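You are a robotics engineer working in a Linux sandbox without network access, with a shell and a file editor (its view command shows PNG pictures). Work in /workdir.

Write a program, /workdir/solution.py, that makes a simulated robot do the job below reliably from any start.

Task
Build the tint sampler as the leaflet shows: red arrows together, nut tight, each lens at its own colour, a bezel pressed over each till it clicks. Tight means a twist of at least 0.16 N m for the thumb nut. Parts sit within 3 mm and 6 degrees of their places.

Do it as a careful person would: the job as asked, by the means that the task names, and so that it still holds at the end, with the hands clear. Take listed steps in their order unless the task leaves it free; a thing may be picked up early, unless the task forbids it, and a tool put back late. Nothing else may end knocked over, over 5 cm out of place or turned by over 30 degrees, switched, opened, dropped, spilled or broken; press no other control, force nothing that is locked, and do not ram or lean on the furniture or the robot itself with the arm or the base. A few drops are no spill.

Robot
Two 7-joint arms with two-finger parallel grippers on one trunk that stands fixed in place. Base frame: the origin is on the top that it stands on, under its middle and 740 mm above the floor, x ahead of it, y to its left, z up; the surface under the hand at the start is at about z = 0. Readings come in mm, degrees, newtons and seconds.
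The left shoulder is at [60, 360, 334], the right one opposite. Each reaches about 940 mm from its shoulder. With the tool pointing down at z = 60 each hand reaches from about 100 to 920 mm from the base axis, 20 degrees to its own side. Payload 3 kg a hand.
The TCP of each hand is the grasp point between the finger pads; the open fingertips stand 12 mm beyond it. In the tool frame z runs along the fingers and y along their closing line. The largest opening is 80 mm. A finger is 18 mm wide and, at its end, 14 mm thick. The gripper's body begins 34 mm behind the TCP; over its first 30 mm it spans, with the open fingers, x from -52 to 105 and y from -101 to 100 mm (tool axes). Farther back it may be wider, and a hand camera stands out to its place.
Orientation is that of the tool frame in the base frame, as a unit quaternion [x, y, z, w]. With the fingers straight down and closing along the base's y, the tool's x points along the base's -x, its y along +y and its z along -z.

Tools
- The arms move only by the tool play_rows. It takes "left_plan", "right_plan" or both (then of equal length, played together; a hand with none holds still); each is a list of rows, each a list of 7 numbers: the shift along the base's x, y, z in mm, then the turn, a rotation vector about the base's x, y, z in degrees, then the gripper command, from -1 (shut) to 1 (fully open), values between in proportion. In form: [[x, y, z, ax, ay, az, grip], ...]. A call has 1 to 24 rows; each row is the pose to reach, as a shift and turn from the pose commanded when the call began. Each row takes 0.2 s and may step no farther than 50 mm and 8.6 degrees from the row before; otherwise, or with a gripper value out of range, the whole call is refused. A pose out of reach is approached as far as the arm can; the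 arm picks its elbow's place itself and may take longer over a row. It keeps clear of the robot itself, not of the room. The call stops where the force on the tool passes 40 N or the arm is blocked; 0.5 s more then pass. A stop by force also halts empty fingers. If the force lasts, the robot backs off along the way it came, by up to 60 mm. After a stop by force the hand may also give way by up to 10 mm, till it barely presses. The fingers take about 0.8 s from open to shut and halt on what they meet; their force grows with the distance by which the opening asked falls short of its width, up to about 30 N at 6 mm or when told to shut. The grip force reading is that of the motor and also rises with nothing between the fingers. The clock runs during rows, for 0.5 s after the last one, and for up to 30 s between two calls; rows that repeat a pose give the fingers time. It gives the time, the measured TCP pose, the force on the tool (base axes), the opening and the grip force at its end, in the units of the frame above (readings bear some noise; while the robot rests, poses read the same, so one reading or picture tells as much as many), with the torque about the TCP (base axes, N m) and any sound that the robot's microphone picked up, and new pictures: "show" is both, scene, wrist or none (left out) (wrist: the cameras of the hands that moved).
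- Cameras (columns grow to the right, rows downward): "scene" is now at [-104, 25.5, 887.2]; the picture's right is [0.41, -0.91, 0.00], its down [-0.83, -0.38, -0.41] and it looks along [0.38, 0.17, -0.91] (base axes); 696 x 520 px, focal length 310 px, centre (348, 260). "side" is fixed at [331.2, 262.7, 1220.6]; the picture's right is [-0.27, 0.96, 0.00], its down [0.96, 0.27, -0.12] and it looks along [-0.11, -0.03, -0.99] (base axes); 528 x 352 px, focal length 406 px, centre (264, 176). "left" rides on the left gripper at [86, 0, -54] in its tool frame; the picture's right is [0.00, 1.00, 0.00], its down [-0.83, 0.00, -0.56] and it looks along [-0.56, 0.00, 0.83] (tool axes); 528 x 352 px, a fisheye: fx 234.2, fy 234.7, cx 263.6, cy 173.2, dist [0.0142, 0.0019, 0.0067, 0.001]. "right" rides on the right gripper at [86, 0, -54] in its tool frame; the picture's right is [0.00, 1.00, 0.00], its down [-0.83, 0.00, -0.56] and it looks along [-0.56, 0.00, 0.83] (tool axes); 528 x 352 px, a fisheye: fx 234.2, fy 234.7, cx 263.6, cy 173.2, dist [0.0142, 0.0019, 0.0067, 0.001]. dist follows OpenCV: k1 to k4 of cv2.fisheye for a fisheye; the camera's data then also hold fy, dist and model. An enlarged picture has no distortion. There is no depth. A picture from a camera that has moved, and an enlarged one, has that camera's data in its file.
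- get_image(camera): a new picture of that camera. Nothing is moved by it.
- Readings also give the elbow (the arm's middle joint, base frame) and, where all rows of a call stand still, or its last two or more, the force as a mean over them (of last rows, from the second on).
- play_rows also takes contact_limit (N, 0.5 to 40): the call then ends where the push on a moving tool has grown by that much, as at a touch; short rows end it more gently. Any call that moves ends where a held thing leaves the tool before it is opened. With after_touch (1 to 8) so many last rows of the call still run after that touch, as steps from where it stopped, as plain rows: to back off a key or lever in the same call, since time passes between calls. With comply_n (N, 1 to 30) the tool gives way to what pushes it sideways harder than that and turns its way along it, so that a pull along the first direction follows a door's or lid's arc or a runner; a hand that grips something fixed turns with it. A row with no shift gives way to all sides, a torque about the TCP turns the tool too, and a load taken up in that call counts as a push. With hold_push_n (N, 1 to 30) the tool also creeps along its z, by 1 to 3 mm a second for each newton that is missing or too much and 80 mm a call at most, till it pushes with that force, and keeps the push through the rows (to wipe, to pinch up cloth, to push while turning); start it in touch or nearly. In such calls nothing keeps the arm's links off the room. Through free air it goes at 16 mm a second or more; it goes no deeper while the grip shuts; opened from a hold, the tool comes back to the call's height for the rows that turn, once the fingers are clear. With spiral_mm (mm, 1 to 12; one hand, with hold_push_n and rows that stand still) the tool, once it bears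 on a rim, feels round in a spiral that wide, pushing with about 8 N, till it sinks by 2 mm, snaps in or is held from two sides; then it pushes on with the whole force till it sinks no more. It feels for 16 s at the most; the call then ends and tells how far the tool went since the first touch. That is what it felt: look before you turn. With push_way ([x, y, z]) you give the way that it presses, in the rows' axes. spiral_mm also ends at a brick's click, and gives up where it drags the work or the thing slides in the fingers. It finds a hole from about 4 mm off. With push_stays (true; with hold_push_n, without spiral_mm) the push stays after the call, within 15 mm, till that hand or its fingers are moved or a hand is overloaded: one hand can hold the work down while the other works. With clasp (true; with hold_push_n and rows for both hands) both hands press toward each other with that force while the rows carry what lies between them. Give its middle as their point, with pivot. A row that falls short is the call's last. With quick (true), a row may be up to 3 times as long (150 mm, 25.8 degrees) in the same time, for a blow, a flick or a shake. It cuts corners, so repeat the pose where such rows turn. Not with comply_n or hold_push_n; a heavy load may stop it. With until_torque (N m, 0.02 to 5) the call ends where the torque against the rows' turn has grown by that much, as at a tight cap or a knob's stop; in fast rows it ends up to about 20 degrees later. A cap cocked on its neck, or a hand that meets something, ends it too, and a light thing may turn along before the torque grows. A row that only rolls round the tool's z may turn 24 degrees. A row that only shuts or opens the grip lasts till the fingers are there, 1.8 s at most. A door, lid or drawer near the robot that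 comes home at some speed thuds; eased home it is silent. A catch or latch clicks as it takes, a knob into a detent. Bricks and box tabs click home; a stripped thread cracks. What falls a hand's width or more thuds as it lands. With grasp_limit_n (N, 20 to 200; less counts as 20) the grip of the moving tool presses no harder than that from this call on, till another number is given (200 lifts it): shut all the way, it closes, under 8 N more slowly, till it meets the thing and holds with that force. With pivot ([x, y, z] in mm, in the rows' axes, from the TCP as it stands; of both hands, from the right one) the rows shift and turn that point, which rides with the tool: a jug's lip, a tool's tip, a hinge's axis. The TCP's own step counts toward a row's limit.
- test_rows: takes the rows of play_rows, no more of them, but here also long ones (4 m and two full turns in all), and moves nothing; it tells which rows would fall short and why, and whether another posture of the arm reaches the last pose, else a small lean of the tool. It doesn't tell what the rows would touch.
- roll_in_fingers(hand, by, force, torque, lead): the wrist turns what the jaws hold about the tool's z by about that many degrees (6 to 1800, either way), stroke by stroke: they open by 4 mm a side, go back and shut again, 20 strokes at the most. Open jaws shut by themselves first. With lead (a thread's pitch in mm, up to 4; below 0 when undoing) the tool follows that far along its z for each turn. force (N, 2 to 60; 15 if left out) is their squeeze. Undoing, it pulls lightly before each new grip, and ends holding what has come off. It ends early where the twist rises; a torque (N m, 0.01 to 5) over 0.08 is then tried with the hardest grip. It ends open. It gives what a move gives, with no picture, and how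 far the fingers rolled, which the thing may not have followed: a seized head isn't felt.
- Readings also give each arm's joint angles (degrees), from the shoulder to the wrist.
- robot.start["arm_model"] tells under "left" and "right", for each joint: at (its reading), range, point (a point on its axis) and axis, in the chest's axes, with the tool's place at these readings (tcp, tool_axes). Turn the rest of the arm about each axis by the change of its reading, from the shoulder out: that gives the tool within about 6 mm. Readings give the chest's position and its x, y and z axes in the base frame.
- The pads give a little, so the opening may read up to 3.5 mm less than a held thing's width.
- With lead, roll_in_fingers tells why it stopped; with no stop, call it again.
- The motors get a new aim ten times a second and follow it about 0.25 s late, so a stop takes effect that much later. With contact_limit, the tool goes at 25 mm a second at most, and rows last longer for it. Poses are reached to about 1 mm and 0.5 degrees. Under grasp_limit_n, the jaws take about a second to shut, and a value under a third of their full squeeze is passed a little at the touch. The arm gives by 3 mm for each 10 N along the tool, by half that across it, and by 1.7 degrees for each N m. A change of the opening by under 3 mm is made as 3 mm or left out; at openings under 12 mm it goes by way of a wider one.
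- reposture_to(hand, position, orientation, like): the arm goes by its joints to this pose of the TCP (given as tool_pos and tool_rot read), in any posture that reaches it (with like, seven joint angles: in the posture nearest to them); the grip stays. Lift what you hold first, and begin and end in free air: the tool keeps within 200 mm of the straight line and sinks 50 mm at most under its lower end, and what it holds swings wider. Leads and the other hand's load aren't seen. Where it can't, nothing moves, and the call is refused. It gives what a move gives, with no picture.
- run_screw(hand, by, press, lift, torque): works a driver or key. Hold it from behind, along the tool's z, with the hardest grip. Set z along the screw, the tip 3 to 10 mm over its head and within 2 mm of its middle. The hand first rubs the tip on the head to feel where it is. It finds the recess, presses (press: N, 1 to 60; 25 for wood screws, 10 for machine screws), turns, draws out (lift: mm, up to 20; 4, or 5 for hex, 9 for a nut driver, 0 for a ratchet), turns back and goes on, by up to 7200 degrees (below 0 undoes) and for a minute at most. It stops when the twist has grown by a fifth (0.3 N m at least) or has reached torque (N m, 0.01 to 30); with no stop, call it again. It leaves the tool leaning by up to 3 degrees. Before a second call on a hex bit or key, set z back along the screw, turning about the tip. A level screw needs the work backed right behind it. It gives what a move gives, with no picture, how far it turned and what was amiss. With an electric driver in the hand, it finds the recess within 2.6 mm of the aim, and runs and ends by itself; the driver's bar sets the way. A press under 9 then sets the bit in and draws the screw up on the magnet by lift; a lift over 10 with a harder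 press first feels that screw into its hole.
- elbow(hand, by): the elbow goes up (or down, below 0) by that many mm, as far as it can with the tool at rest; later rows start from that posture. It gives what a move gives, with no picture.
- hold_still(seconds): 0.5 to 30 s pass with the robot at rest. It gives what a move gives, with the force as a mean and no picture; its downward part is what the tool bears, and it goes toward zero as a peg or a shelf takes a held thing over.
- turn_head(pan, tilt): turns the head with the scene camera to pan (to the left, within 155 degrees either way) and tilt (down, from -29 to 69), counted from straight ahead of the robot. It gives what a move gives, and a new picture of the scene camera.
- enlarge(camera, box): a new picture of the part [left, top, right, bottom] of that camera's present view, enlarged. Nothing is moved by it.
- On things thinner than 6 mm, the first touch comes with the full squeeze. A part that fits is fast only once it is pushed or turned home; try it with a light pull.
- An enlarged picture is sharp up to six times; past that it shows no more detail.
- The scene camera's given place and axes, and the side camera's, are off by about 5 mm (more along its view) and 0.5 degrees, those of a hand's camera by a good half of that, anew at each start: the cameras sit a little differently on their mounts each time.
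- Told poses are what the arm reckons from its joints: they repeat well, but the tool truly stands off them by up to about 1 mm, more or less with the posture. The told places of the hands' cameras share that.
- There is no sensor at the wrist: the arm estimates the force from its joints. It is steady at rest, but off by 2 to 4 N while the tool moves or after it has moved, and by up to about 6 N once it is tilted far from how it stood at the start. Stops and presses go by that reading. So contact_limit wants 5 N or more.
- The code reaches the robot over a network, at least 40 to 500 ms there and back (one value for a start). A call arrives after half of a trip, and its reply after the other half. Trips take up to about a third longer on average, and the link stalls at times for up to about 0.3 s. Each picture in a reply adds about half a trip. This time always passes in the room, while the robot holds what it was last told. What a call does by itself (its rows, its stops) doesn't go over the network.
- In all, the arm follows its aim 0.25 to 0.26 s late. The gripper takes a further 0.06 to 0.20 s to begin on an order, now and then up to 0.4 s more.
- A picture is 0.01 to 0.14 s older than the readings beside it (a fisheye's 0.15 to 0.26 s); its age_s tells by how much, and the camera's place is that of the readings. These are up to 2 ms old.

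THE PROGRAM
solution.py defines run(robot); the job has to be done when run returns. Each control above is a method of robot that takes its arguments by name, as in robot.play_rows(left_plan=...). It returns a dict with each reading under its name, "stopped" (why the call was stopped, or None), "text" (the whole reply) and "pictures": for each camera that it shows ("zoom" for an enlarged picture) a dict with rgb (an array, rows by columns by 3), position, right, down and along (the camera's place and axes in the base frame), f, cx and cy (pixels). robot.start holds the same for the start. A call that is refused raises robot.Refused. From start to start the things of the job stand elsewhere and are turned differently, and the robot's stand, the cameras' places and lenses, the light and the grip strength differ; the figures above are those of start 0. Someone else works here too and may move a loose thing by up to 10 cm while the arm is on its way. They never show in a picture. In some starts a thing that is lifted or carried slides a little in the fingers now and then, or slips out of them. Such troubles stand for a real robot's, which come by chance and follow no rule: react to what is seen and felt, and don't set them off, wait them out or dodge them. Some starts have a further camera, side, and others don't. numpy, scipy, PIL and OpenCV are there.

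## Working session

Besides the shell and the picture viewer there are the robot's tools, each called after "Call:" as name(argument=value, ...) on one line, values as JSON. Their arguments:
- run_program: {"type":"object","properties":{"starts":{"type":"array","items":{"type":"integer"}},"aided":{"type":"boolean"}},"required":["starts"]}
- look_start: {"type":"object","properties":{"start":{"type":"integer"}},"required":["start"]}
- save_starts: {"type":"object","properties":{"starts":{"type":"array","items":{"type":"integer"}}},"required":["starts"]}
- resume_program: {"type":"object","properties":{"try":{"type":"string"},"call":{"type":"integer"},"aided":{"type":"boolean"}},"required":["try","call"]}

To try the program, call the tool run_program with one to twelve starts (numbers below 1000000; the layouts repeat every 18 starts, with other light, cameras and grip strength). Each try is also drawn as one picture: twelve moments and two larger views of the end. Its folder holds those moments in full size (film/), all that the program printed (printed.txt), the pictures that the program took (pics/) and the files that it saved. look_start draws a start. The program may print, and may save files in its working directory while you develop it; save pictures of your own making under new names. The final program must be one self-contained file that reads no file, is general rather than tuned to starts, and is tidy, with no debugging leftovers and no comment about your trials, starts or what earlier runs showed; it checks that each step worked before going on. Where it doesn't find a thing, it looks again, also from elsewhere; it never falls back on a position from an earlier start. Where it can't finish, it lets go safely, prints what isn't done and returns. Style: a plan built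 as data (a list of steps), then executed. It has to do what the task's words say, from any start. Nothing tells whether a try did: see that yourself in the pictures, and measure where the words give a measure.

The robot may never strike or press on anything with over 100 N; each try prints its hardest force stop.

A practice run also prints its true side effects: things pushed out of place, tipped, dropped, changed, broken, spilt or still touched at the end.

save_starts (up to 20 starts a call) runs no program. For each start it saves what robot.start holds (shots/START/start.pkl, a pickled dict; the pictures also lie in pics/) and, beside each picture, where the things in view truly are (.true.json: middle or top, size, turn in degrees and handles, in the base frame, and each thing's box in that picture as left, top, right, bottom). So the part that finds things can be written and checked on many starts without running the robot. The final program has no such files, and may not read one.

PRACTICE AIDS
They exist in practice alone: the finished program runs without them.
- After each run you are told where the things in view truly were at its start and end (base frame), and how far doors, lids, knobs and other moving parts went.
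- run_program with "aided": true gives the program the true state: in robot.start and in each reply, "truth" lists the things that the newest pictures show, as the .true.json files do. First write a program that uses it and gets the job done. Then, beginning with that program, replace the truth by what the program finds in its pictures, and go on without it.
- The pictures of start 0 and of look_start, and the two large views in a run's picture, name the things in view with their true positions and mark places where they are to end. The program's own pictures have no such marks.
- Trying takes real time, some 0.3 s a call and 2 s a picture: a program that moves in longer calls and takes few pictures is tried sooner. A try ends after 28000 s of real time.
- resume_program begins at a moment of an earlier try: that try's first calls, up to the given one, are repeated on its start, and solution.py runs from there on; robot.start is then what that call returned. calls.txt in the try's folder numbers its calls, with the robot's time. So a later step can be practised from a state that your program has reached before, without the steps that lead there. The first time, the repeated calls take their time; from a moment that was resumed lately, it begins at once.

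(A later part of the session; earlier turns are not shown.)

```bash
cd /workdir && cat src/j_job.py src/z_debug.py build.py x13.py
```

```text
# ---------------------------------------------------------------- the job

NUT_START = 8.5  # how far the nut rides above the hub when it meets the thread
TIGHT = 0.3  # N m; well over what is asked, since the twist reading is coarse
NUDGES = [0 * UP, *(1.6 * heading(np.array([0, 180, 60, 240, 120, 300])))]  # where the hub feels for the post
TRIES = 20


class Job:
    """The steps of the leaflet. Each may be begun again after a setback."""

    def __init__(self, robot):
        self.link = Link(robot)
        self.hands = [Hand(self.link, side) for side in ("left", "right")]
        self.room = Room(self.hands)
        self.stock = Stock(self.link, self.room)
        self.handler = Handler(self.room, self.stock)
        self.pockets = None  # for each colour, the seat of its lens and bezel in the wheel's frame
        self.home, self.lifted = None, False  # the sampler's first yaw, and whether it has been lifted to turn it
        self.sounds_before = {}  # for each colour, the number of sounds heard before its bezel's turn came

    def get_ready(self):
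        for hand in self.hands:
            hand.rise(hand.berth[2])
            reach = (hand.pose.p - hand.chain.shoulder) * [1, 1, 0]
            hand.move(hand.pose.shifted(unit(reach) * min(440 - apart(reach), 0)))
        for hand in self.hands:
            self.room.park(hand)
        for hand in self.hands:
            hand.grip(FULL_OPENING)
            hand.calibrate()

    def clear_foot(self):
        """Lays a wheel that has fallen on the foot, or sits wrong on it, back on the mat."""
        stock, handler, wheel = self.stock, self.handler, self.stock.wheel
        if apart(wheel.pose.p, stock.foot.pose.p) < FOOT_RADIUS + WHEEL_RADIUS:
            handler.sight(handler.visit(wheel), wheel)
            if wheel.pose.p[2] > 3:
                stance = handler.shifting(wheel, wheel.pose)
                handler.pick(wheel, stance)
                handler.lay_down(stance.hand)
                stock.survey()

    def mount_wheel(self):
        stock, handler, wheel = self.stock, self.handler, self.stock.wheel
        self.clear_foot()
        hand = handler.visit(stock.foot, stock.foot.pose.yaw + grid([-70, 70], range(-45, 46, 15)).sum(1))
        handler.sight(hand, stock.foot)
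        seat = level([*stock.foot.pose.p[:2], stock.foot.pose.p[2] + FOOT_TOP], stock.foot.pose.yaw)
        hand, view = handler.fetch([wheel], seat)
        dots = read_dots(view, wheel.pose)
        if dots is None:
            raise Setback("the wheel's dots can't be read")
        self.pockets = {colour: Pose(POCKETS[pocket]) for colour, pocket in dots.items()}
        handler.carry(handler.over(hand, seat, [seat.yaw + hand.yaw - (hand.pose @ hand.hold).yaw]))
        handler.refit_hold(hand, hand.look(envelope(hand.pose @ hand.hold, 80, 0)))
        goal = handler.goal(hand, seat)
        hand.move(goal.shifted((HOVER - goal.p[2]) * UP))
        aims = (goal.shifted(nudge) for nudge in NUDGES)
        if not any(hand.lower(aim.shifted(27 * UP)) and hand.rock_down(aim, 27, -0.5) < 2.5 for aim in aims):
            raise Setback("the wheel did not go onto the post")
        handler.let_go(hand)
        handler.sight(hand, wheel)
        if np.linalg.norm(wheel.pose.p - seat.p) > 3 or abs(wrap(wheel.pose.yaw - seat.yaw)) > 5:
            raise Setback("the wheel does not sit right")
        stock.fit(wheel, Pose([0, 0, 0]))
        stock.fit(stock.foot, Pose(-FOOT_TOP * UP))
        self.home = seat.yaw

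    def start_nut(self):
        """Sets the nut on the stud and turns it into the thread."""
        handler, seat = self.handler, Pose((HUB_TOP + NUT_START) * UP)
        hand, _ = handler.fetch([self.stock.nut], self.stock.wheel.pose @ seat)
        stance, span = self.room.swivel(hand, grasp_point("nut", self.stock.wheel.pose @ seat), GRIPS["nut"].wide)
        goal = handler.line_up(stance, seat, 14)
        if not hand.lower(goal.shifted(6 * UP)) or hand.rock_down(goal, 6, -1.5) > 2.2:
            raise Setback("the nut did not go onto the stud")
        hand.load = None
        self.stock.fit(self.stock.nut, seat)
        hand.screw(span)
        handler.let_go(hand)

    def twist(self, hand, count):
        """Turns on in small steps; yields the twist reading after each."""
        for _ in range(count):
            hand.screw(5.0)
            yield hand.reading("wrist_torque")[2]

    def proves_tight(self, hand):
        """Takes the nut and turns it on slowly, till the twist is surely enough."""
        idle = np.mean(list(self.twist(hand, 4)))
        self.take_nut(hand)
        twists = []
        for reading in self.twist(hand, 14):
            twists.append(reading - idle)
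            if len(twists) > 4 and np.mean(twists[-4:]) > TIGHT:
                return True
        return False

    def over_nut(self):
        """The best stance for turning the nut, and the angle that it allows."""
        swivels = [self.room.swivel(hand, grasp_point("nut", self.stock.nut.pose), GRIPS["nut"].wide) for hand in self.hands]
        return max(swivels, key=lambda swivel: swivel[0].merit * (1 if swivel[0].hand.parked else 1.3))

    def straddle_nut(self, hand):
        if not hand.lower(hand.at(grasp_point("nut", self.stock.nut.pose))):
            raise Setback("the fingers met something beside the nut")

    def take_nut(self, hand):
        hand.grip(SHUT)
        if not grips(hand, "nut"):
            raise Setback("the fingers did not get the nut")

    def fasten_nut(self):
        stock, handler, nut = self.stock, self.handler, self.stock.nut
        if not lies_at(nut, stock.wheel.pose):
            self.start_nut()
        stance, span = self.over_nut()
        snug = tight = False
        for _ in range(int(3600 / max(span, 60)) + 4):
            hand = self.room.travel(stance)
            hand.grip(GRIPS["nut"].wide)
            nut.seat = None
            stock.refit_sampler(handler.sight(hand, nut))
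            place = stock.wheel.pose.inverse()(nut.pose.p)
            if not lies_at(nut, stock.wheel.pose):
                raise Setback("the nut has come off the stud")
            nut.seat = Pose(place * UP)
            if tight and place[2] > HUB_TOP + 2.5:
                raise Setback("the nut is stuck above the hub")
            if tight:
                return
            self.straddle_nut(hand)
            if snug:
                snug = tight = self.proves_tight(hand)
            else:
                self.take_nut(hand)
                snug = bool(hand.screw(span, until_torque=0.25)["stopped"])
            handler.let_go(hand)
        raise Setback("the nut does not get tight")

    def turn_sampler(self, yaw):
        """Lifts the sampler a little by its nut, and sets it down again at this yaw."""
        stock, handler = self.stock, self.handler
        for _ in range(4):
            if abs(wrap(stock.wheel.pose.yaw - yaw)) < 10:
                return
            stance, span = self.over_nut()
            hand = self.room.travel(stance)
            hand.grip(GRIPS["nut"].wide)
            stock.refit_sampler(handler.look_at(hand, stock.nut))
            self.straddle_nut(hand)
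            self.take_nut(hand)
            low, before, self.lifted = hand.aim, hand.yaw, True
            if not hand.play(hand.way(low.shifted(10 * UP), 2.0))["stopped"]:
                hand.screw(min((stock.wheel.pose.yaw - yaw) % 360, span, 180), pitch=0.0, step=ROW_TURN)
            stock.move_sampler(stock.wheel.pose.turned((hand.yaw - before) * UP))
            hand.play(hand.way(Pose(low.p, hand.aim.R), 1.5))
            handler.let_go(hand)
            view = handler.look_at(hand, stock.wheel)
            stock.refit_sampler(view, range(-20, 21, 4))
            stock.move_sampler(facing_arrow(view, "wheel", stock.wheel.pose) or stock.wheel.pose)
        raise Setback("the sampler does not turn")

    def bring_within_reach(self, kind, seat):
        """Turns the sampler if a pocket lies where no hand can work."""
        stock, options = self.stock, []
        wheel = stock.wheel.pose
        for yaw in (wheel.yaw, *(self.home + np.array([0, 180, 90, 270]))):
            stock.move_sampler(level(wheel.p, yaw))
            options.append((min(self.handler.reaches(kind, stock.wheel.pose @ seat), 10), yaw))
            if options[-1][0] == 10:
                break
        stock.move_sampler(wheel)
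        self.turn_sampler(best_of(options)[1])

    def clear_sampler(self, seat):
        """Lays what has fallen on the sampler back on the mat, but for a part that lies at this seat."""
        stock, handler = self.stock, self.handler
        for thing in [thing for kind in SMALL for thing in stock.loose(kind) if handler.on_sampler(thing)]:
            if not lies_at(thing, stock.wheel.pose @ seat):
                stance = handler.shifting(thing, thing.pose)
                if stance.merit <= 0:
                    stock.in_doubt = True
                    self.turn_sampler(stock.wheel.pose.yaw - 90)
                    raise Setback(f"the {thing.name} lay out of reach on the sampler")
                handler.pick(thing, stance, stock.wheel.pose @ seat)
                handler.lay_down(stance.hand)

    def turn_sampler_back(self):
        if self.lifted:
            self.turn_sampler(self.home)
            self.fasten_nut()

    def offset(self, thing, seat):
        """Where a part lies as seen from its seat."""
        return (self.stock.wheel.pose @ seat).inverse()(thing.pose.p)

    def seat_lens(self, colour):
        stock, handler, lens, seat = self.stock, self.handler, self.stock.lenses[colour], self.pockets[colour]
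        self.clear_sampler(seat)
        if not lies_at(lens, stock.wheel.pose @ seat):
            self.bring_within_reach("lens", seat)
            hand, _ = handler.fetch([lens], stock.wheel.pose @ seat)
            goal = handler.line_up(handler.over(hand, stock.wheel.pose @ seat), seat, 30)
            if not hand.lower(goal.shifted(7 * UP)):
                raise Setback(f"the {lens.name} met something over its pocket")
            tips_on_rim = RIM_TOP - PLATE - (goal.p[2] - TIP - (stock.wheel.pose @ seat).p[2])
            height = hand.rock_down(goal, 7, max(tips_on_rim, 0) - 1.3)
            hand.play([goal.shifted(height * UP)])
            handler.let_go(hand)
        else:
            hand = handler.visit(lens)
        for _ in range(4):
            view = handler.look_at(hand, lens)
            stock.refit_sampler(view)
            pose = lens_at_pocket(view, stock.wheel.pose @ seat)
            if pose and pose.tilt < 4:
                return stock.fit(lens, seat)
            if pose:
                lens.pose = pose
            else:
                handler.sight(hand, lens)
            if not lies_at(lens, stock.wheel.pose @ seat):
                break
            hand = self.centre_lens(lens, stock.wheel.pose @ seat)
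        raise Setback(f"the {lens.name} is not in its pocket")

    def centre_lens(self, lens, pocket):
        """Lifts a lens that rests on its pocket's rim a little, and sets it down in the middle."""
        yaws, wide = bearing(lens.pose.p - pocket.p) + grid([0, 180], [-20, 0, 20]).sum(1), GRIPS["lens"].wide
        place = pocket.p + (RIM_TOP - PLATE + TIP + 0.4) * UP
        hand = self.room.travel(self.room.stance(self.hands, place + 3 * UP, wide, yaws))
        hand.grip(wide)
        taken, centred = hand.at([*lens.pose.p[:2], place[2]]), hand.at(place)
        hand.lower(taken)
        hand.grip(2 * LENS_RADIUS - 6)
        hand.play([taken.shifted(4 * UP)] * 2 + [centred.shifted(z * UP) for z in (4, 4, 3, 2, 1, 0, 0)])
        hand.grip(wide)
        hand.rise()
        return hand

    def press(self, hand, pose):
        """Presses down from a pose, harder and harder, till something snaps; then eases off."""
        since = len(self.link.sounds)
        for depth in (3.5, 7.0, 10.0, 13.0):
            stopped = hand.play(hand.way(pose.shifted(-depth * UP), 1.5))["stopped"]
            if stopped or self.link.clicked(since) or np.linalg.norm(hand.reading("wrist_force")) > 30:
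                break
        hand.play([hand.pose])

    def set_on_rim(self, hand, seat, since):
        """Gets the held bezel over a pocket's rim, and returns the tool's goal. It fits at one yaw in thirty degrees."""
        yaws = ALL_YAWS
        for twist in (15, 7, 15, 15, 0):
            goal = self.handler.line_up(self.handler.over(hand, self.stock.wheel.pose @ seat, yaws), seat, 32)
            if hand.lower(goal.shifted(7 * UP)) and hand.rock_down(goal, 7, -0.5) < 1.7 or self.link.clicked(since):
                return goal
            hand.rise()
            yaws = goal.yaw + twist + np.arange(0.0, 360.0, 30.0)
        raise Setback("the bezel does not go over the rim")

    def press_bezel(self, colour):
        stock, handler, seat = self.stock, self.handler, self.pockets[colour]
        since = self.sounds_before.setdefault(colour, len(self.link.sounds))
        self.clear_sampler(seat)
        bezel = min(stock.loose("bezel"), key=lambda bezel: apart(self.offset(bezel, seat)))
        if not lies_at(bezel, stock.wheel.pose @ seat):
            self.bring_within_reach("bezel", seat)
            hand, _ = handler.fetch(stock.loose("bezel"), stock.wheel.pose @ seat)
            bezel, goal = hand.load, self.set_on_rim(hand, seat, since)
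            bezel.pose, hand.load = stock.wheel.pose @ seat, None
            if not self.link.clicked(since):
                self.press(hand, goal)
            handler.let_go(hand)
        else:
            hand = handler.visit(bezel)
        handler.sight(hand, bezel)
        if not self.link.clicked(since) and apart(self.offset(bezel, seat)) < 2.5:
            top = bezel.pose.p + (BEZEL_TOP + TIP) * UP
            hand.grip(2 * BEZEL_HOLE + 1)
            above = hand.at(top)
            hand.move(above.shifted(2 * UP))
            self.press(hand, above)
            hand.rise()
            handler.sight(hand, bezel)
        if not self.link.clicked(since) or np.linalg.norm(self.offset(bezel, seat)) > 3:
            handler.pick(bezel, handler.shifting(bezel, bezel.pose))
            raise Setback("the bezel did not click")
        stock.fit(bezel, seat)

    def stand_clear(self):
        for hand in self.hands:
            self.room.park(hand)

    def give_up(self):
        """Sets down what a hand still holds, right where it is."""
        for hand in self.hands:
            with suppress(Setback):
                if hand.load:
                    hand.lower(hand.at([*hand.pose.p[:2], GRIPS[hand.load.kind].height]), feel=HOVER)
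            with suppress(Setback):
                self.handler.let_go(hand)

    def attempt(self, step):
        """Does a step, and begins it again after a setback; returns the last setback if it can't be done."""
        for failures in range(TRIES):
            self.room.whim = min(0.1 * failures, 0.5)
            try:
                self.handler.free_hands()
                if step.needs_parts and (self.stock.in_doubt or failures % 4 == 3):
                    self.stock.survey()
                return step.action(self, *step.arguments)
            except (Setback, ValueError) as setback:
                print(f"{step.title}: {setback}")
                reason = setback
        return reason


Step = namedtuple("Step", "title action arguments needs_parts", defaults=((), True))
PLAN = [
    Step("get the hands ready", Job.get_ready, needs_parts=False),
    Step("put the wheel on the foot, arrows together", Job.mount_wheel),
    Step("screw the thumb nut tight", Job.fasten_nut),
    *(Step(f"seat the {colour} lens", Job.seat_lens, (colour,)) for colour in TINTS),
    *(Step(f"press a bezel over the {colour} lens", Job.press_bezel, (colour,)) for colour in TINTS),
    Step("leave the sampler facing as it did", Job.turn_sampler_back),
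    Step("take the hands clear", Job.stand_clear, needs_parts=False),
]


def run(robot):
    job = Job(robot)
    for number, step in enumerate(PLAN):
        if job.attempt(step):
            job.give_up()
            for closing in PLAN[max(number + 1, len(PLAN) - 2):]:
                job.attempt(closing)
            print("Not done:", "; ".join(step.title for step in PLAN[number:-1] or [step]))
            return
    print("The tint sampler is built.")


# ---- development trace
import pickle as _pk, time as _tm
np.set_printoptions(precision=2, suppress=True, linewidth=200)
_T = open('trace.txt', 'w', buffering=1); _S = {'n': 0, 'link': None}
def _log(*a): print('%6.1f' % (_S['link'].readings['time_s'] if _S['link'] else 0), *a, file=_T)
def _p(P): return 'None' if P is None else '%s yaw %.1f tilt %.1f' % (P.p, P.yaw, P.tilt)
def _keep(view, tag):
    _S['n'] += 1; name = 'v%03d_%s' % (_S['n'], tag)
    d = dict(view.__dict__); d['rgb'] = d['rgb'].astype(np.uint8); d['camera'] = (view.camera.p, view.camera.R)
    _pk.dump(d, open(name + '.pkl', 'wb')); return name
def _wrap(owner, name, after=None, before=None):
    f = owner[name] if isinstance(owner, dict) else getattr(owner, name)
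    def g(*a, **k):
        if before: before(*a, **k)
        r = f(*a, **k)
        if after: after(r, *a, **k)
        return r
    owner.__setitem__(name, g) if isinstance(owner, dict) else setattr(owner, name, g)
def _call(r, link, control, **k):
    _S['link'] = link; _S['calls'] = _S.get('calls', 0) + 1
    if r.get('stopped') or r.get('heard'): _log('   ! call', _S['calls'], control, r.get('stopped'), r.get('heard'))
_wrap(Link, '__call__', _call)
_wrap(Job, 'attempt', before=lambda job, step: _log('== STEP', step.title, 'call', _S.get('calls', 0)))
def _dump(*a):
    job = _S.get('job')
    if job: _pk.dump(dict(things=[(t.kind, t.colour, t.pose and (t.pose.p, t.pose.R), t.seat and (t.seat.p, t.seat.R)) for t in job.room.things], leaflet=job.room.leaflet and (job.room.leaflet.p, job.room.leaflet.R), readings={k: v for k, v in job.link.readings.items() if k != 'pictures'}, bare=job.stock.bare, loads=[h.load and (job.room.things.index(h.load), h.hold.p, h.hold.R) for h in job.hands]), open('s%03d.pkl' % _S.get('calls', 0), 'wb'))
_wrap(Job, 'attempt', before=lambda job, step: _S.update(job=job))
_wrap(Setback, '__init__', before=lambda s, *a: (_log('   REFUSED' if isinstance(s, Refusal) else '   SETBACK', *a, 'call', _S.get('calls', 0)), isinstance(s, Refusal) or _dump()))
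_last = {}
_wrap(View, 'locate', lambda r, *a: _last.update(fit=r, all=_last.get('all', []) + [round(r.support, 2)]))
_wrap(globals(), 'pinpoint', lambda r, view, thing, *a: _log('  sight', thing.name, _p(r), 'was', thing.pose.p, _last['all'], _keep(view, thing.kind)), lambda *a: _last.update(all=[]))
_wrap(globals(), 'lens_at_pocket', lambda r, view, pocket: _log('  pocket', r and _p(pocket.inverse() @ r), _last['all'][0], max(_last['all'][1:]), _keep(view, 'pocket')), lambda *a: _last.update(all=[]))
_wrap(Stock, 'refit_sampler', lambda r, s, view, *a: _log('  wheel', _p(s.wheel.pose), 'sup %.2f' % max(_last['all'])), lambda s, view, *a: _last.update(all=[]))
_wrap(Handler, 'refit_hold', lambda r, s, h, view: _log('  hold', h.hold.p, 'tilt %.1f' % h.hold.tilt, 'sup %.2f' % _last['fit'].support, 'w', h.width), lambda s, h, view: _log('  look', _keep(view, 'hold')))
_wrap(Hand, 'rock_down', lambda r, h, goal, *a: _log('  rock', a, '%.2f' % r, 'xy', (h.pose.p - goal.p)[:2], 'F', h.reading('wrist_force'), 'w', h.width))
_wrap(Hand, 'screw', lambda r, h, angle, *a, **k: _log('  screw', angle, 'z %.1f' % h.pose.p[2], 'Tz', h.reading('wrist_torque')[2], 'F', h.reading('wrist_force'), h.posture.round()))
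_wrap(Hand, 'calibrate', lambda r, h: _log('  calibrate', r, h.mount.p))
_wrap(Room, 'travel', lambda r, room, st: _log('  travel', st.hand.side, 'merit %.1f' % st.merit, st.hand.pose.p.round(), 'yaw %.0f' % st.hand.yaw, st.hand.posture.round()))
_wrap(Stock, 'survey', lambda r, s: _log('  survey', [(t.name, *t.pose.p[:2].round().tolist()) for t in s.parts if t.seat is None]))
_wrap(Stock, 'likeliest', lambda r, s, x: _log('  round', len(r), 'weakest', sorted((round(float(s.merit(t, f)), 2), t.name, *f.pose.p.round().tolist()) for t, f in r.items())[:3]))
_wrap(Stock, 'inspect_sampler', lambda r, s: _log('  inspect', [(f.kind, round(f.support, 2), *f.pose.p.round().tolist()) for f in r]))
_wrap(globals(), 'tint_misfits', lambda r, view, lens: view.camera.p[2] < 200 and _log('  tint', sorted((round(float(v), 3), k) for k, v in r.items())[:2]))
_wrap(Job, 'press', lambda r, job, h, pose: _log('  pressed', '%.2f' % (h.pose.p[2] - pose.p[2]), 'w', h.width))
_wrap(Stock, 'fit', before=lambda s, thing, seat: _log('  FIT', thing.name, (s.wheel.pose @ seat).inverse()(thing.pose.p), 'tilt %.1f' % thing.pose.tilt))
_wrap(globals(), 'shows_chamfer', lambda r, view, lens: _log('  chamfer', r, _keep(view, 'chamfer')))
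_wrap(Handler, 'let_go', before=lambda s, h: h.load and h.pose.p[2] < 70 and not s.on_sampler(Thing('nut', pose=h.pose)) and _log('  letgo', h.load.name, h.pose.p.round(1), 'lean', h.lean, 'tilt %.0f' % (h.pose @ h.hold).tilt, 'F', h.reading('wrist_force')))

def _tp(h, q, *s, o=Hand.take_posture):
    a = h.posture
    try: o(h, q, *s)
    except Setback as e:
        _log('   LEG', h.side, a.round().tolist(), q.round().tolist(), h.load and h.load.name); raise
Hand.take_posture = _tp
import glob,sys
files=sorted(glob.glob('/workdir/src/[a-y]_*.py'))
text=''.join(open(f).read().rstrip('\n')+'\n\n\n' for f in files).rstrip('\n')+'\n'
if 'final' not in sys.argv: text+=open('/workdir/src/z_debug.py').read()
for extra in sys.argv[1:]:
    if extra.endswith('.py'): text+=open(extra).read()
open('/workdir/solution.py','w').write(text); compile(text,'solution.py','exec'); print(len(text.splitlines()),'lines')


# ---- practice: leave lenses leaning on the foot or the tray, or the grey one on the wheel, as after a slip
_r13=np.random.default_rng()
def _strand(job,colour,where):
    H,st,room=job.handler,job.stock,job.room; lens=st.lenses[colour]
    if lens.pose.p[2]<15 or _S.get(colour): return
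    w=st.wheel.pose; pegs=np.array([t.pose.p for t in room.things if t.kind=='peg']); c=pegs.mean(0)
    axes=np.linalg.svd((pegs-c)[:,:2])[2]; along,across=(np.array([*a,0]) for a in axes)
    for k in range(200):
        a=_r13.uniform(0,360)
        if where=='foot': p=w.p*[1,1,0]+(FOOT_RADIUS+_r13.uniform(3,9))*heading(np.array(a))+24*UP
        if where=='tray': p=c+_r13.choice([-1,1])*_r13.uniform(70,76)*across+_r13.uniform(-110,110)*along+12*UP
        if where=='wheel': p=w(_r13.uniform(55,90)*heading(np.array(a)))*[1,1,0]+33*UP
        others=[t for t in st.parts[3:] if t is not lens]
        if min(apart(p,t.pose.p) for t in others)<(55 if where!='tray' else 44) or (where=='tray' and apart(p,w.p)<FOOT_RADIUS+30): continue
        if where=='wheel' and apart(p,(w@job.pockets[colour]).p)<60: continue
        if H.reaches('lens',Pose(p))>10: break
    else: return _log('  no place')
    h,_=H.fetch([lens],Pose(p)); H.carry(H.over(h,Pose(p))); h.lower(H.goal(h,Pose(p))); h.grip(56.); _S[colour]=1
    _log('  DROP',colour,where,p); h.load=None; h.rise()
    lens.pose=level((w@job.pockets[colour]).p); st.in_doubt=True
_plan=[]
for c,where in (('grey','wheel'),('purple','foot'),('pink','tray'),('brown','foot'),('green','tray')):
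    _plan+=[Step('strand '+c,_strand,(c,where)),Step(f'seat the {c} lens',Job.seat_lens,(c,))]
PLAN[3:-2]=_plan
```

```bash
cd /workdir && cat t48.py t63.py t66.py t67.py xcommon.py dev.py ed.py; ls runs | tail -30
```

```text
from t3 import *
import sys
def restore(f):
    d=pickle.load(open(f,'rb')); start=int(f.split('start')[1].split('/')[0])
    job=Job(FR(start%18)); job.link.readings=dict(d['readings']); st=job.stock
    job.room.things+=[Thing('peg') for _ in d['things'][len(job.room.things):]]
    for t,(k,c,p,seat) in zip(job.room.things,d['things']): t.pose=p and Pose(*p); t.seat=seat and Pose(*seat)
    job.room.leaflet=Pose(*d['leaflet']); st.bare=d['bare']
    for h,l in zip(job.hands,d['loads']):
        if l: h.load,h.hold=job.room.things[l[0]],Pose(l[1],l[2])
    return job
class Done(Exception): pass
if __name__=='__main__':
  for f in sorted(glob.glob('runs/04[45]_*/s[0-9]*.pkl')):
    job=restore(f); h=next((h for h in job.hands if h.load),None)
    if not h: continue
    def carry(st):
        t1=time.time(); r=job.room.route(h,st.posture,25.) or job.room.route(h,st.posture,10.)
        P,_,p,A=h.chain.forward(st.posture[None]); print(f[5:],h.side,'from',h.pose.p.round(),h.lean,'to',p[0].round(),'merit %.1f'%st.merit,st.posture.round(),'route',r and len(r),'t %.1f %.1f'%(t1-t0,time.time()-t1)); raise Done
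    job.handler.carry=carry; t0=time.time()
    try: job.handler.lay_down(h)
    except Done: pass
from xcommon import *
import re
ORDER='grey brown orange yellow green blue purple pink'.split()
def pockets(pattern):
  for tr in sorted(glob.glob(pattern)):
    colour=wheel=None; done=[]
    for l in open(tr):
        m=re.search(r'STEP seat the (\w+) lens',l)
        if m: colour=m[1]
        m=re.search(r'wheel \[([^\]]*)\] yaw (\S+)',l)
        if m and 'sight' not in l: wheel=level(np.array(m[1].split(),float),float(m[2]))
        m=re.search(r'FIT (\w+) lens',l)
        if m: done.append(m[1])
        m=re.search(r' pocket (.*) (v\d+_pocket)',l)
        if m and colour: yield tr,colour,wheel,m[1],os.path.dirname(tr)+'/'+m[2]+'.pkl',list(done)
if __name__=='__main__':
  res={c:[] for c in ORDER}; emp=[]
  for tr,colour,wheel,txt,f,done in pockets('runs/0[45]*/trace.txt'):
    if not os.path.exists(f): continue
    v=lv(f); foot=wheel.shifted(-22*UP)
    white=ring_colour(v,foot,[117,120,123],FOOT_TOP).min()
    for k,c in enumerate(ORDER):
        if c!=colour and c in done: continue
        P=Pose(wheel(POCKETS[k]))
        if not v.shows(v.project(envelope(P,15,0))).all(): continue
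        col=ring_colour(v,P,[4,8],0).min()
        (res[c] if c==colour else emp).append((col/white,white,col,f[5:],txt[:30],c))
  for c in ORDER:
    r=sorted(res[c]); print(c,len(r),np.percentile([x[0] for x in r],[0,50,90,97,100]))
    if c in('grey','brown'):
        for x in r[-7:]: print('   %.2f %.0f %.0f'%x[:3],*x[3:])
  emp=[e for e in emp if e[0]==e[0]]; emp.sort(); print('empty',len(emp),np.percentile([x[0] for x in emp],[0,1,5,50,100]))
  for x in emp[:25]: print('   %.2f %.0f %.0f'%x[:3],*x[3:])
from t63 import *
def feats(v,P,wheel):
    face=ring_colour(v,P,[2,5,8],LENS_EDGE).sum()
    away=bearing(-P.inverse()(v.camera.p)); out=[]
    for r in (14,15,16,17,18):
        out.append(np.median(v.colours(P(r*heading(away+np.arange(-25,26,2))+LENS_EDGE*UP)).sum(1))/face)
    arcs=np.multiply.outer(np.arange(12,18.1,.5),heading(away+np.arange(-25,26,2)))+LENS_EDGE*UP
    out.append(np.median(v.sample(v.project(P(arcs))).sum(-1),1).min()/face)
    return out
res={c:[] for c in ORDER}; emp=[]
for tr,colour,wheel,txt,f,done in pockets('runs/0[45]*/trace.txt'):
    if not os.path.exists(f): continue
    v=lv(f)
    for k,c in enumerate(ORDER):
        if c!=colour and c in done and c!='grey': continue
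        if c=='grey' and '051_start1105' in f and c!=colour: continue
        P=wheel@Pose(POCKETS[k]+[0,0,.4])
        if c==colour:
            m=re.match(r'\[([^\]]*)\]',txt)
            if not m: continue
            o=np.array(m[1].split(),float); P=wheel@Pose(POCKETS[k]+o)
            if o[2]>1.2: P=P.turned(8.5*heading(bearing(wheel.R@o)-90))
        if not v.shows(v.project(envelope(P,15,0))).mean()>.7: continue
        ((res[c] if c==colour or c in done else emp) if not('1105' in f and c=='grey') else emp).append(feats(v,P,wheel))
G,B,E=(np.array(x) for x in (res['grey'],res['brown'],emp))
for k,n in enumerate([14,15,16,17,18,'min']):
    print(n)
    for A,c in((G,'grey'),(B,'brown'),(E,'empty')): print('  ',c,len(A),np.nanpercentile(A[:,k],[0,2,10,50,90,98,100]))
from t48 import *
from xcommon import lv,V,sheet
job=restore('runs/051_start1105/s532.pkl'); st=job.stock; lens=st.lenses['grey']
ims=[]
for n in (51,52,53,55):
    v=V('051_start1105',n); lens.pose=level([458.8,165.7,26])
    t=time.time(); P=pinpoint(v,lens,35,st.may_lie); print(n,P and (P.p,P.tilt),time.time()-t, lens_at_pocket(v,st.wheel.pose@Pose(POCKETS[0])))
    ims.append(show(v,*([P(visible(SHAPES['lens'],P,v).points)] if P else [])))
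v=V('051_start1105',50); ims.append(show(v))
foot=st.foot.pose
for f in matches(v,SHAPES['lens'],[l.shifted(29.5*UP) for l in FROM_AFAR['lens'][0]]+resting('lens',[29.5],[20,65]),foot(29.5*UP),165)[:400]:
    if apart(f.pose.p,[440,175])<25: print(f.pose.p,f.pose.tilt,f.support)
sheet(ims,3,520)
import sys; sys.path.insert(0,'/workdir')
from dev import *
def snap(name,view,*outs,**k):
    cv2.imwrite(name+'.png',show(view,*outs,**k)); keep(name,view)
def keep(name,view):
    d=dict(view.__dict__); d['rgb']=d['rgb'].astype(np.uint8); pickle.dump(d,open(name+'.pkl','wb'))
def lv(f):
    v=View.__new__(View); v.__dict__=pickle.load(open(f,'rb')); v.rgb=v.rgb.astype(np.float32); return v
def pf(tag,f): print(tag,f.pose.p,'yaw %.2f'%f.pose.yaw,'tilt',f.pose.R[:2,2]*57.3,'sup %.2f'%f.support)
def st(h,tag,r=None):
    r=r or {}; extra={k:v for k,v in r.items() if not k.startswith(('left','right','chest','head','stopped','stops so')) and k not in('text','pictures','time_s','truth') and v is not None}
    print(tag,'t',h.link.readings['time_s'],'at',h.pose.p,'e',h.pose.p-h.aim.p,'F',h.reading('wrist_force'),'Tz',h.reading('wrist_torque')[2],'w',h.width,extra or '',(r.get('stopped') or '')[:75])
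def resumed(robot,start):
    s=pickle.load(open(f'/workdir/shots/{start%18}/start.pkl','rb'))
    class R:
        def __getattr__(self,n): return getattr(robot,n)
    r=R(); r.start=s; link=Link(r); L=Hand(link,'left'); R_=Hand(link,'right')
    link('hold_still',seconds=.5)
    for h in(L,R_): h.aim=h.pose; h.opening=h.width if h.reading('grip_force')<10 else 0
    return link,L,R_
def go(h,p,yaw,swing=0):
    q=h.chain.solve(np.array(p,float),yaw,swing)[0]; t=h.link.readings['time_s']; q0=h.posture
    try: h.take_posture(q); print('go',p,yaw,swing,'dt %.1f'%(h.link.readings['time_s']-t),'q',h.posture.round(),'err',np.abs(h.posture-q).max().round(1),(h.pose.p-p).round(1))
    except Setback as e: print('FAIL',p,yaw,swing,q,e)
def lv(f):
    v=View.__new__(View); v.__dict__=pickle.load(open(f,'rb')); v.rgb=v.rgb.astype(np.float32)
    if isinstance(v.camera,tuple): v.camera=Pose(*v.camera)
    return v
def V(run,n): return lv(glob.glob(f'/workdir/runs/{run}*/v{n:03d}_*.pkl')[0])
def sheet(ims,cols=3,size=520,out='/workdir/v/a.png'): mont(ims,out,cols,size)
import pickle, json, glob, os
from mont import mont
for _f in sorted(glob.glob('/workdir/src/[a-y]_*.py')): exec(compile(open(_f).read(),_f,'exec'))
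def load(f):
    if f.endswith('.pkl'): return pickle.load(open(f,'rb'))
    d=json.load(open(f[:-4]+'.json')); d['rgb']=cv2.imread(f)[...,::-1].copy(); return d
def show(view,*outs,k=1,gam=.7,mask=False):
    im=((view.rgb[...,::-1]/255.)**gam*255).astype(np.uint8)
    if mask: im[view.open==0]//=2
    im=cv2.resize(im,None,fx=k,fy=k,interpolation=cv2.INTER_CUBIC)
    for P,col in zip(outs,[(0,255,255),(255,255,0),(0,0,255),(255,0,255)]*9):
        for u in view.project(P):
            if np.all(np.abs(u)<5000): cv2.circle(im,tuple(np.round((u*k-.5)*16).astype(int)),8,col,-1,cv2.LINE_AA,4)
    return im
np.set_printoptions(precision=2,suppress=True,linewidth=160)
def sub(p,*pairs):
    p='/workdir/'+p; s=open(p).read()
    for a,b in pairs:
        assert s.count(a)==1,(p,a,s.count(a)); s=s.replace(a,b)
    open(p,'w').write(s)
def cut(p,start,end,new):
    p='/workdir/'+p; s=open(p).read(); a=s.index(start); b=s.index(end,a+1) if end else len(s)
    open(p,'w').write(s[:a]+new+s[b:])
049_start3
049_start30
049_start33
049_start4
049_start5
049_start7
049_start9
050_start18
050_start19
050_start2
050_start3
050_start30
050_start33
050_start4
050_start7
051_start1105
051_start1113
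051_start1114
051_start1119
051_start1120
051_start1121
052_start2
052_start33
052_start9
053_start1113
054_start33
055_start33
056_start2
056_start30
056_start7
```

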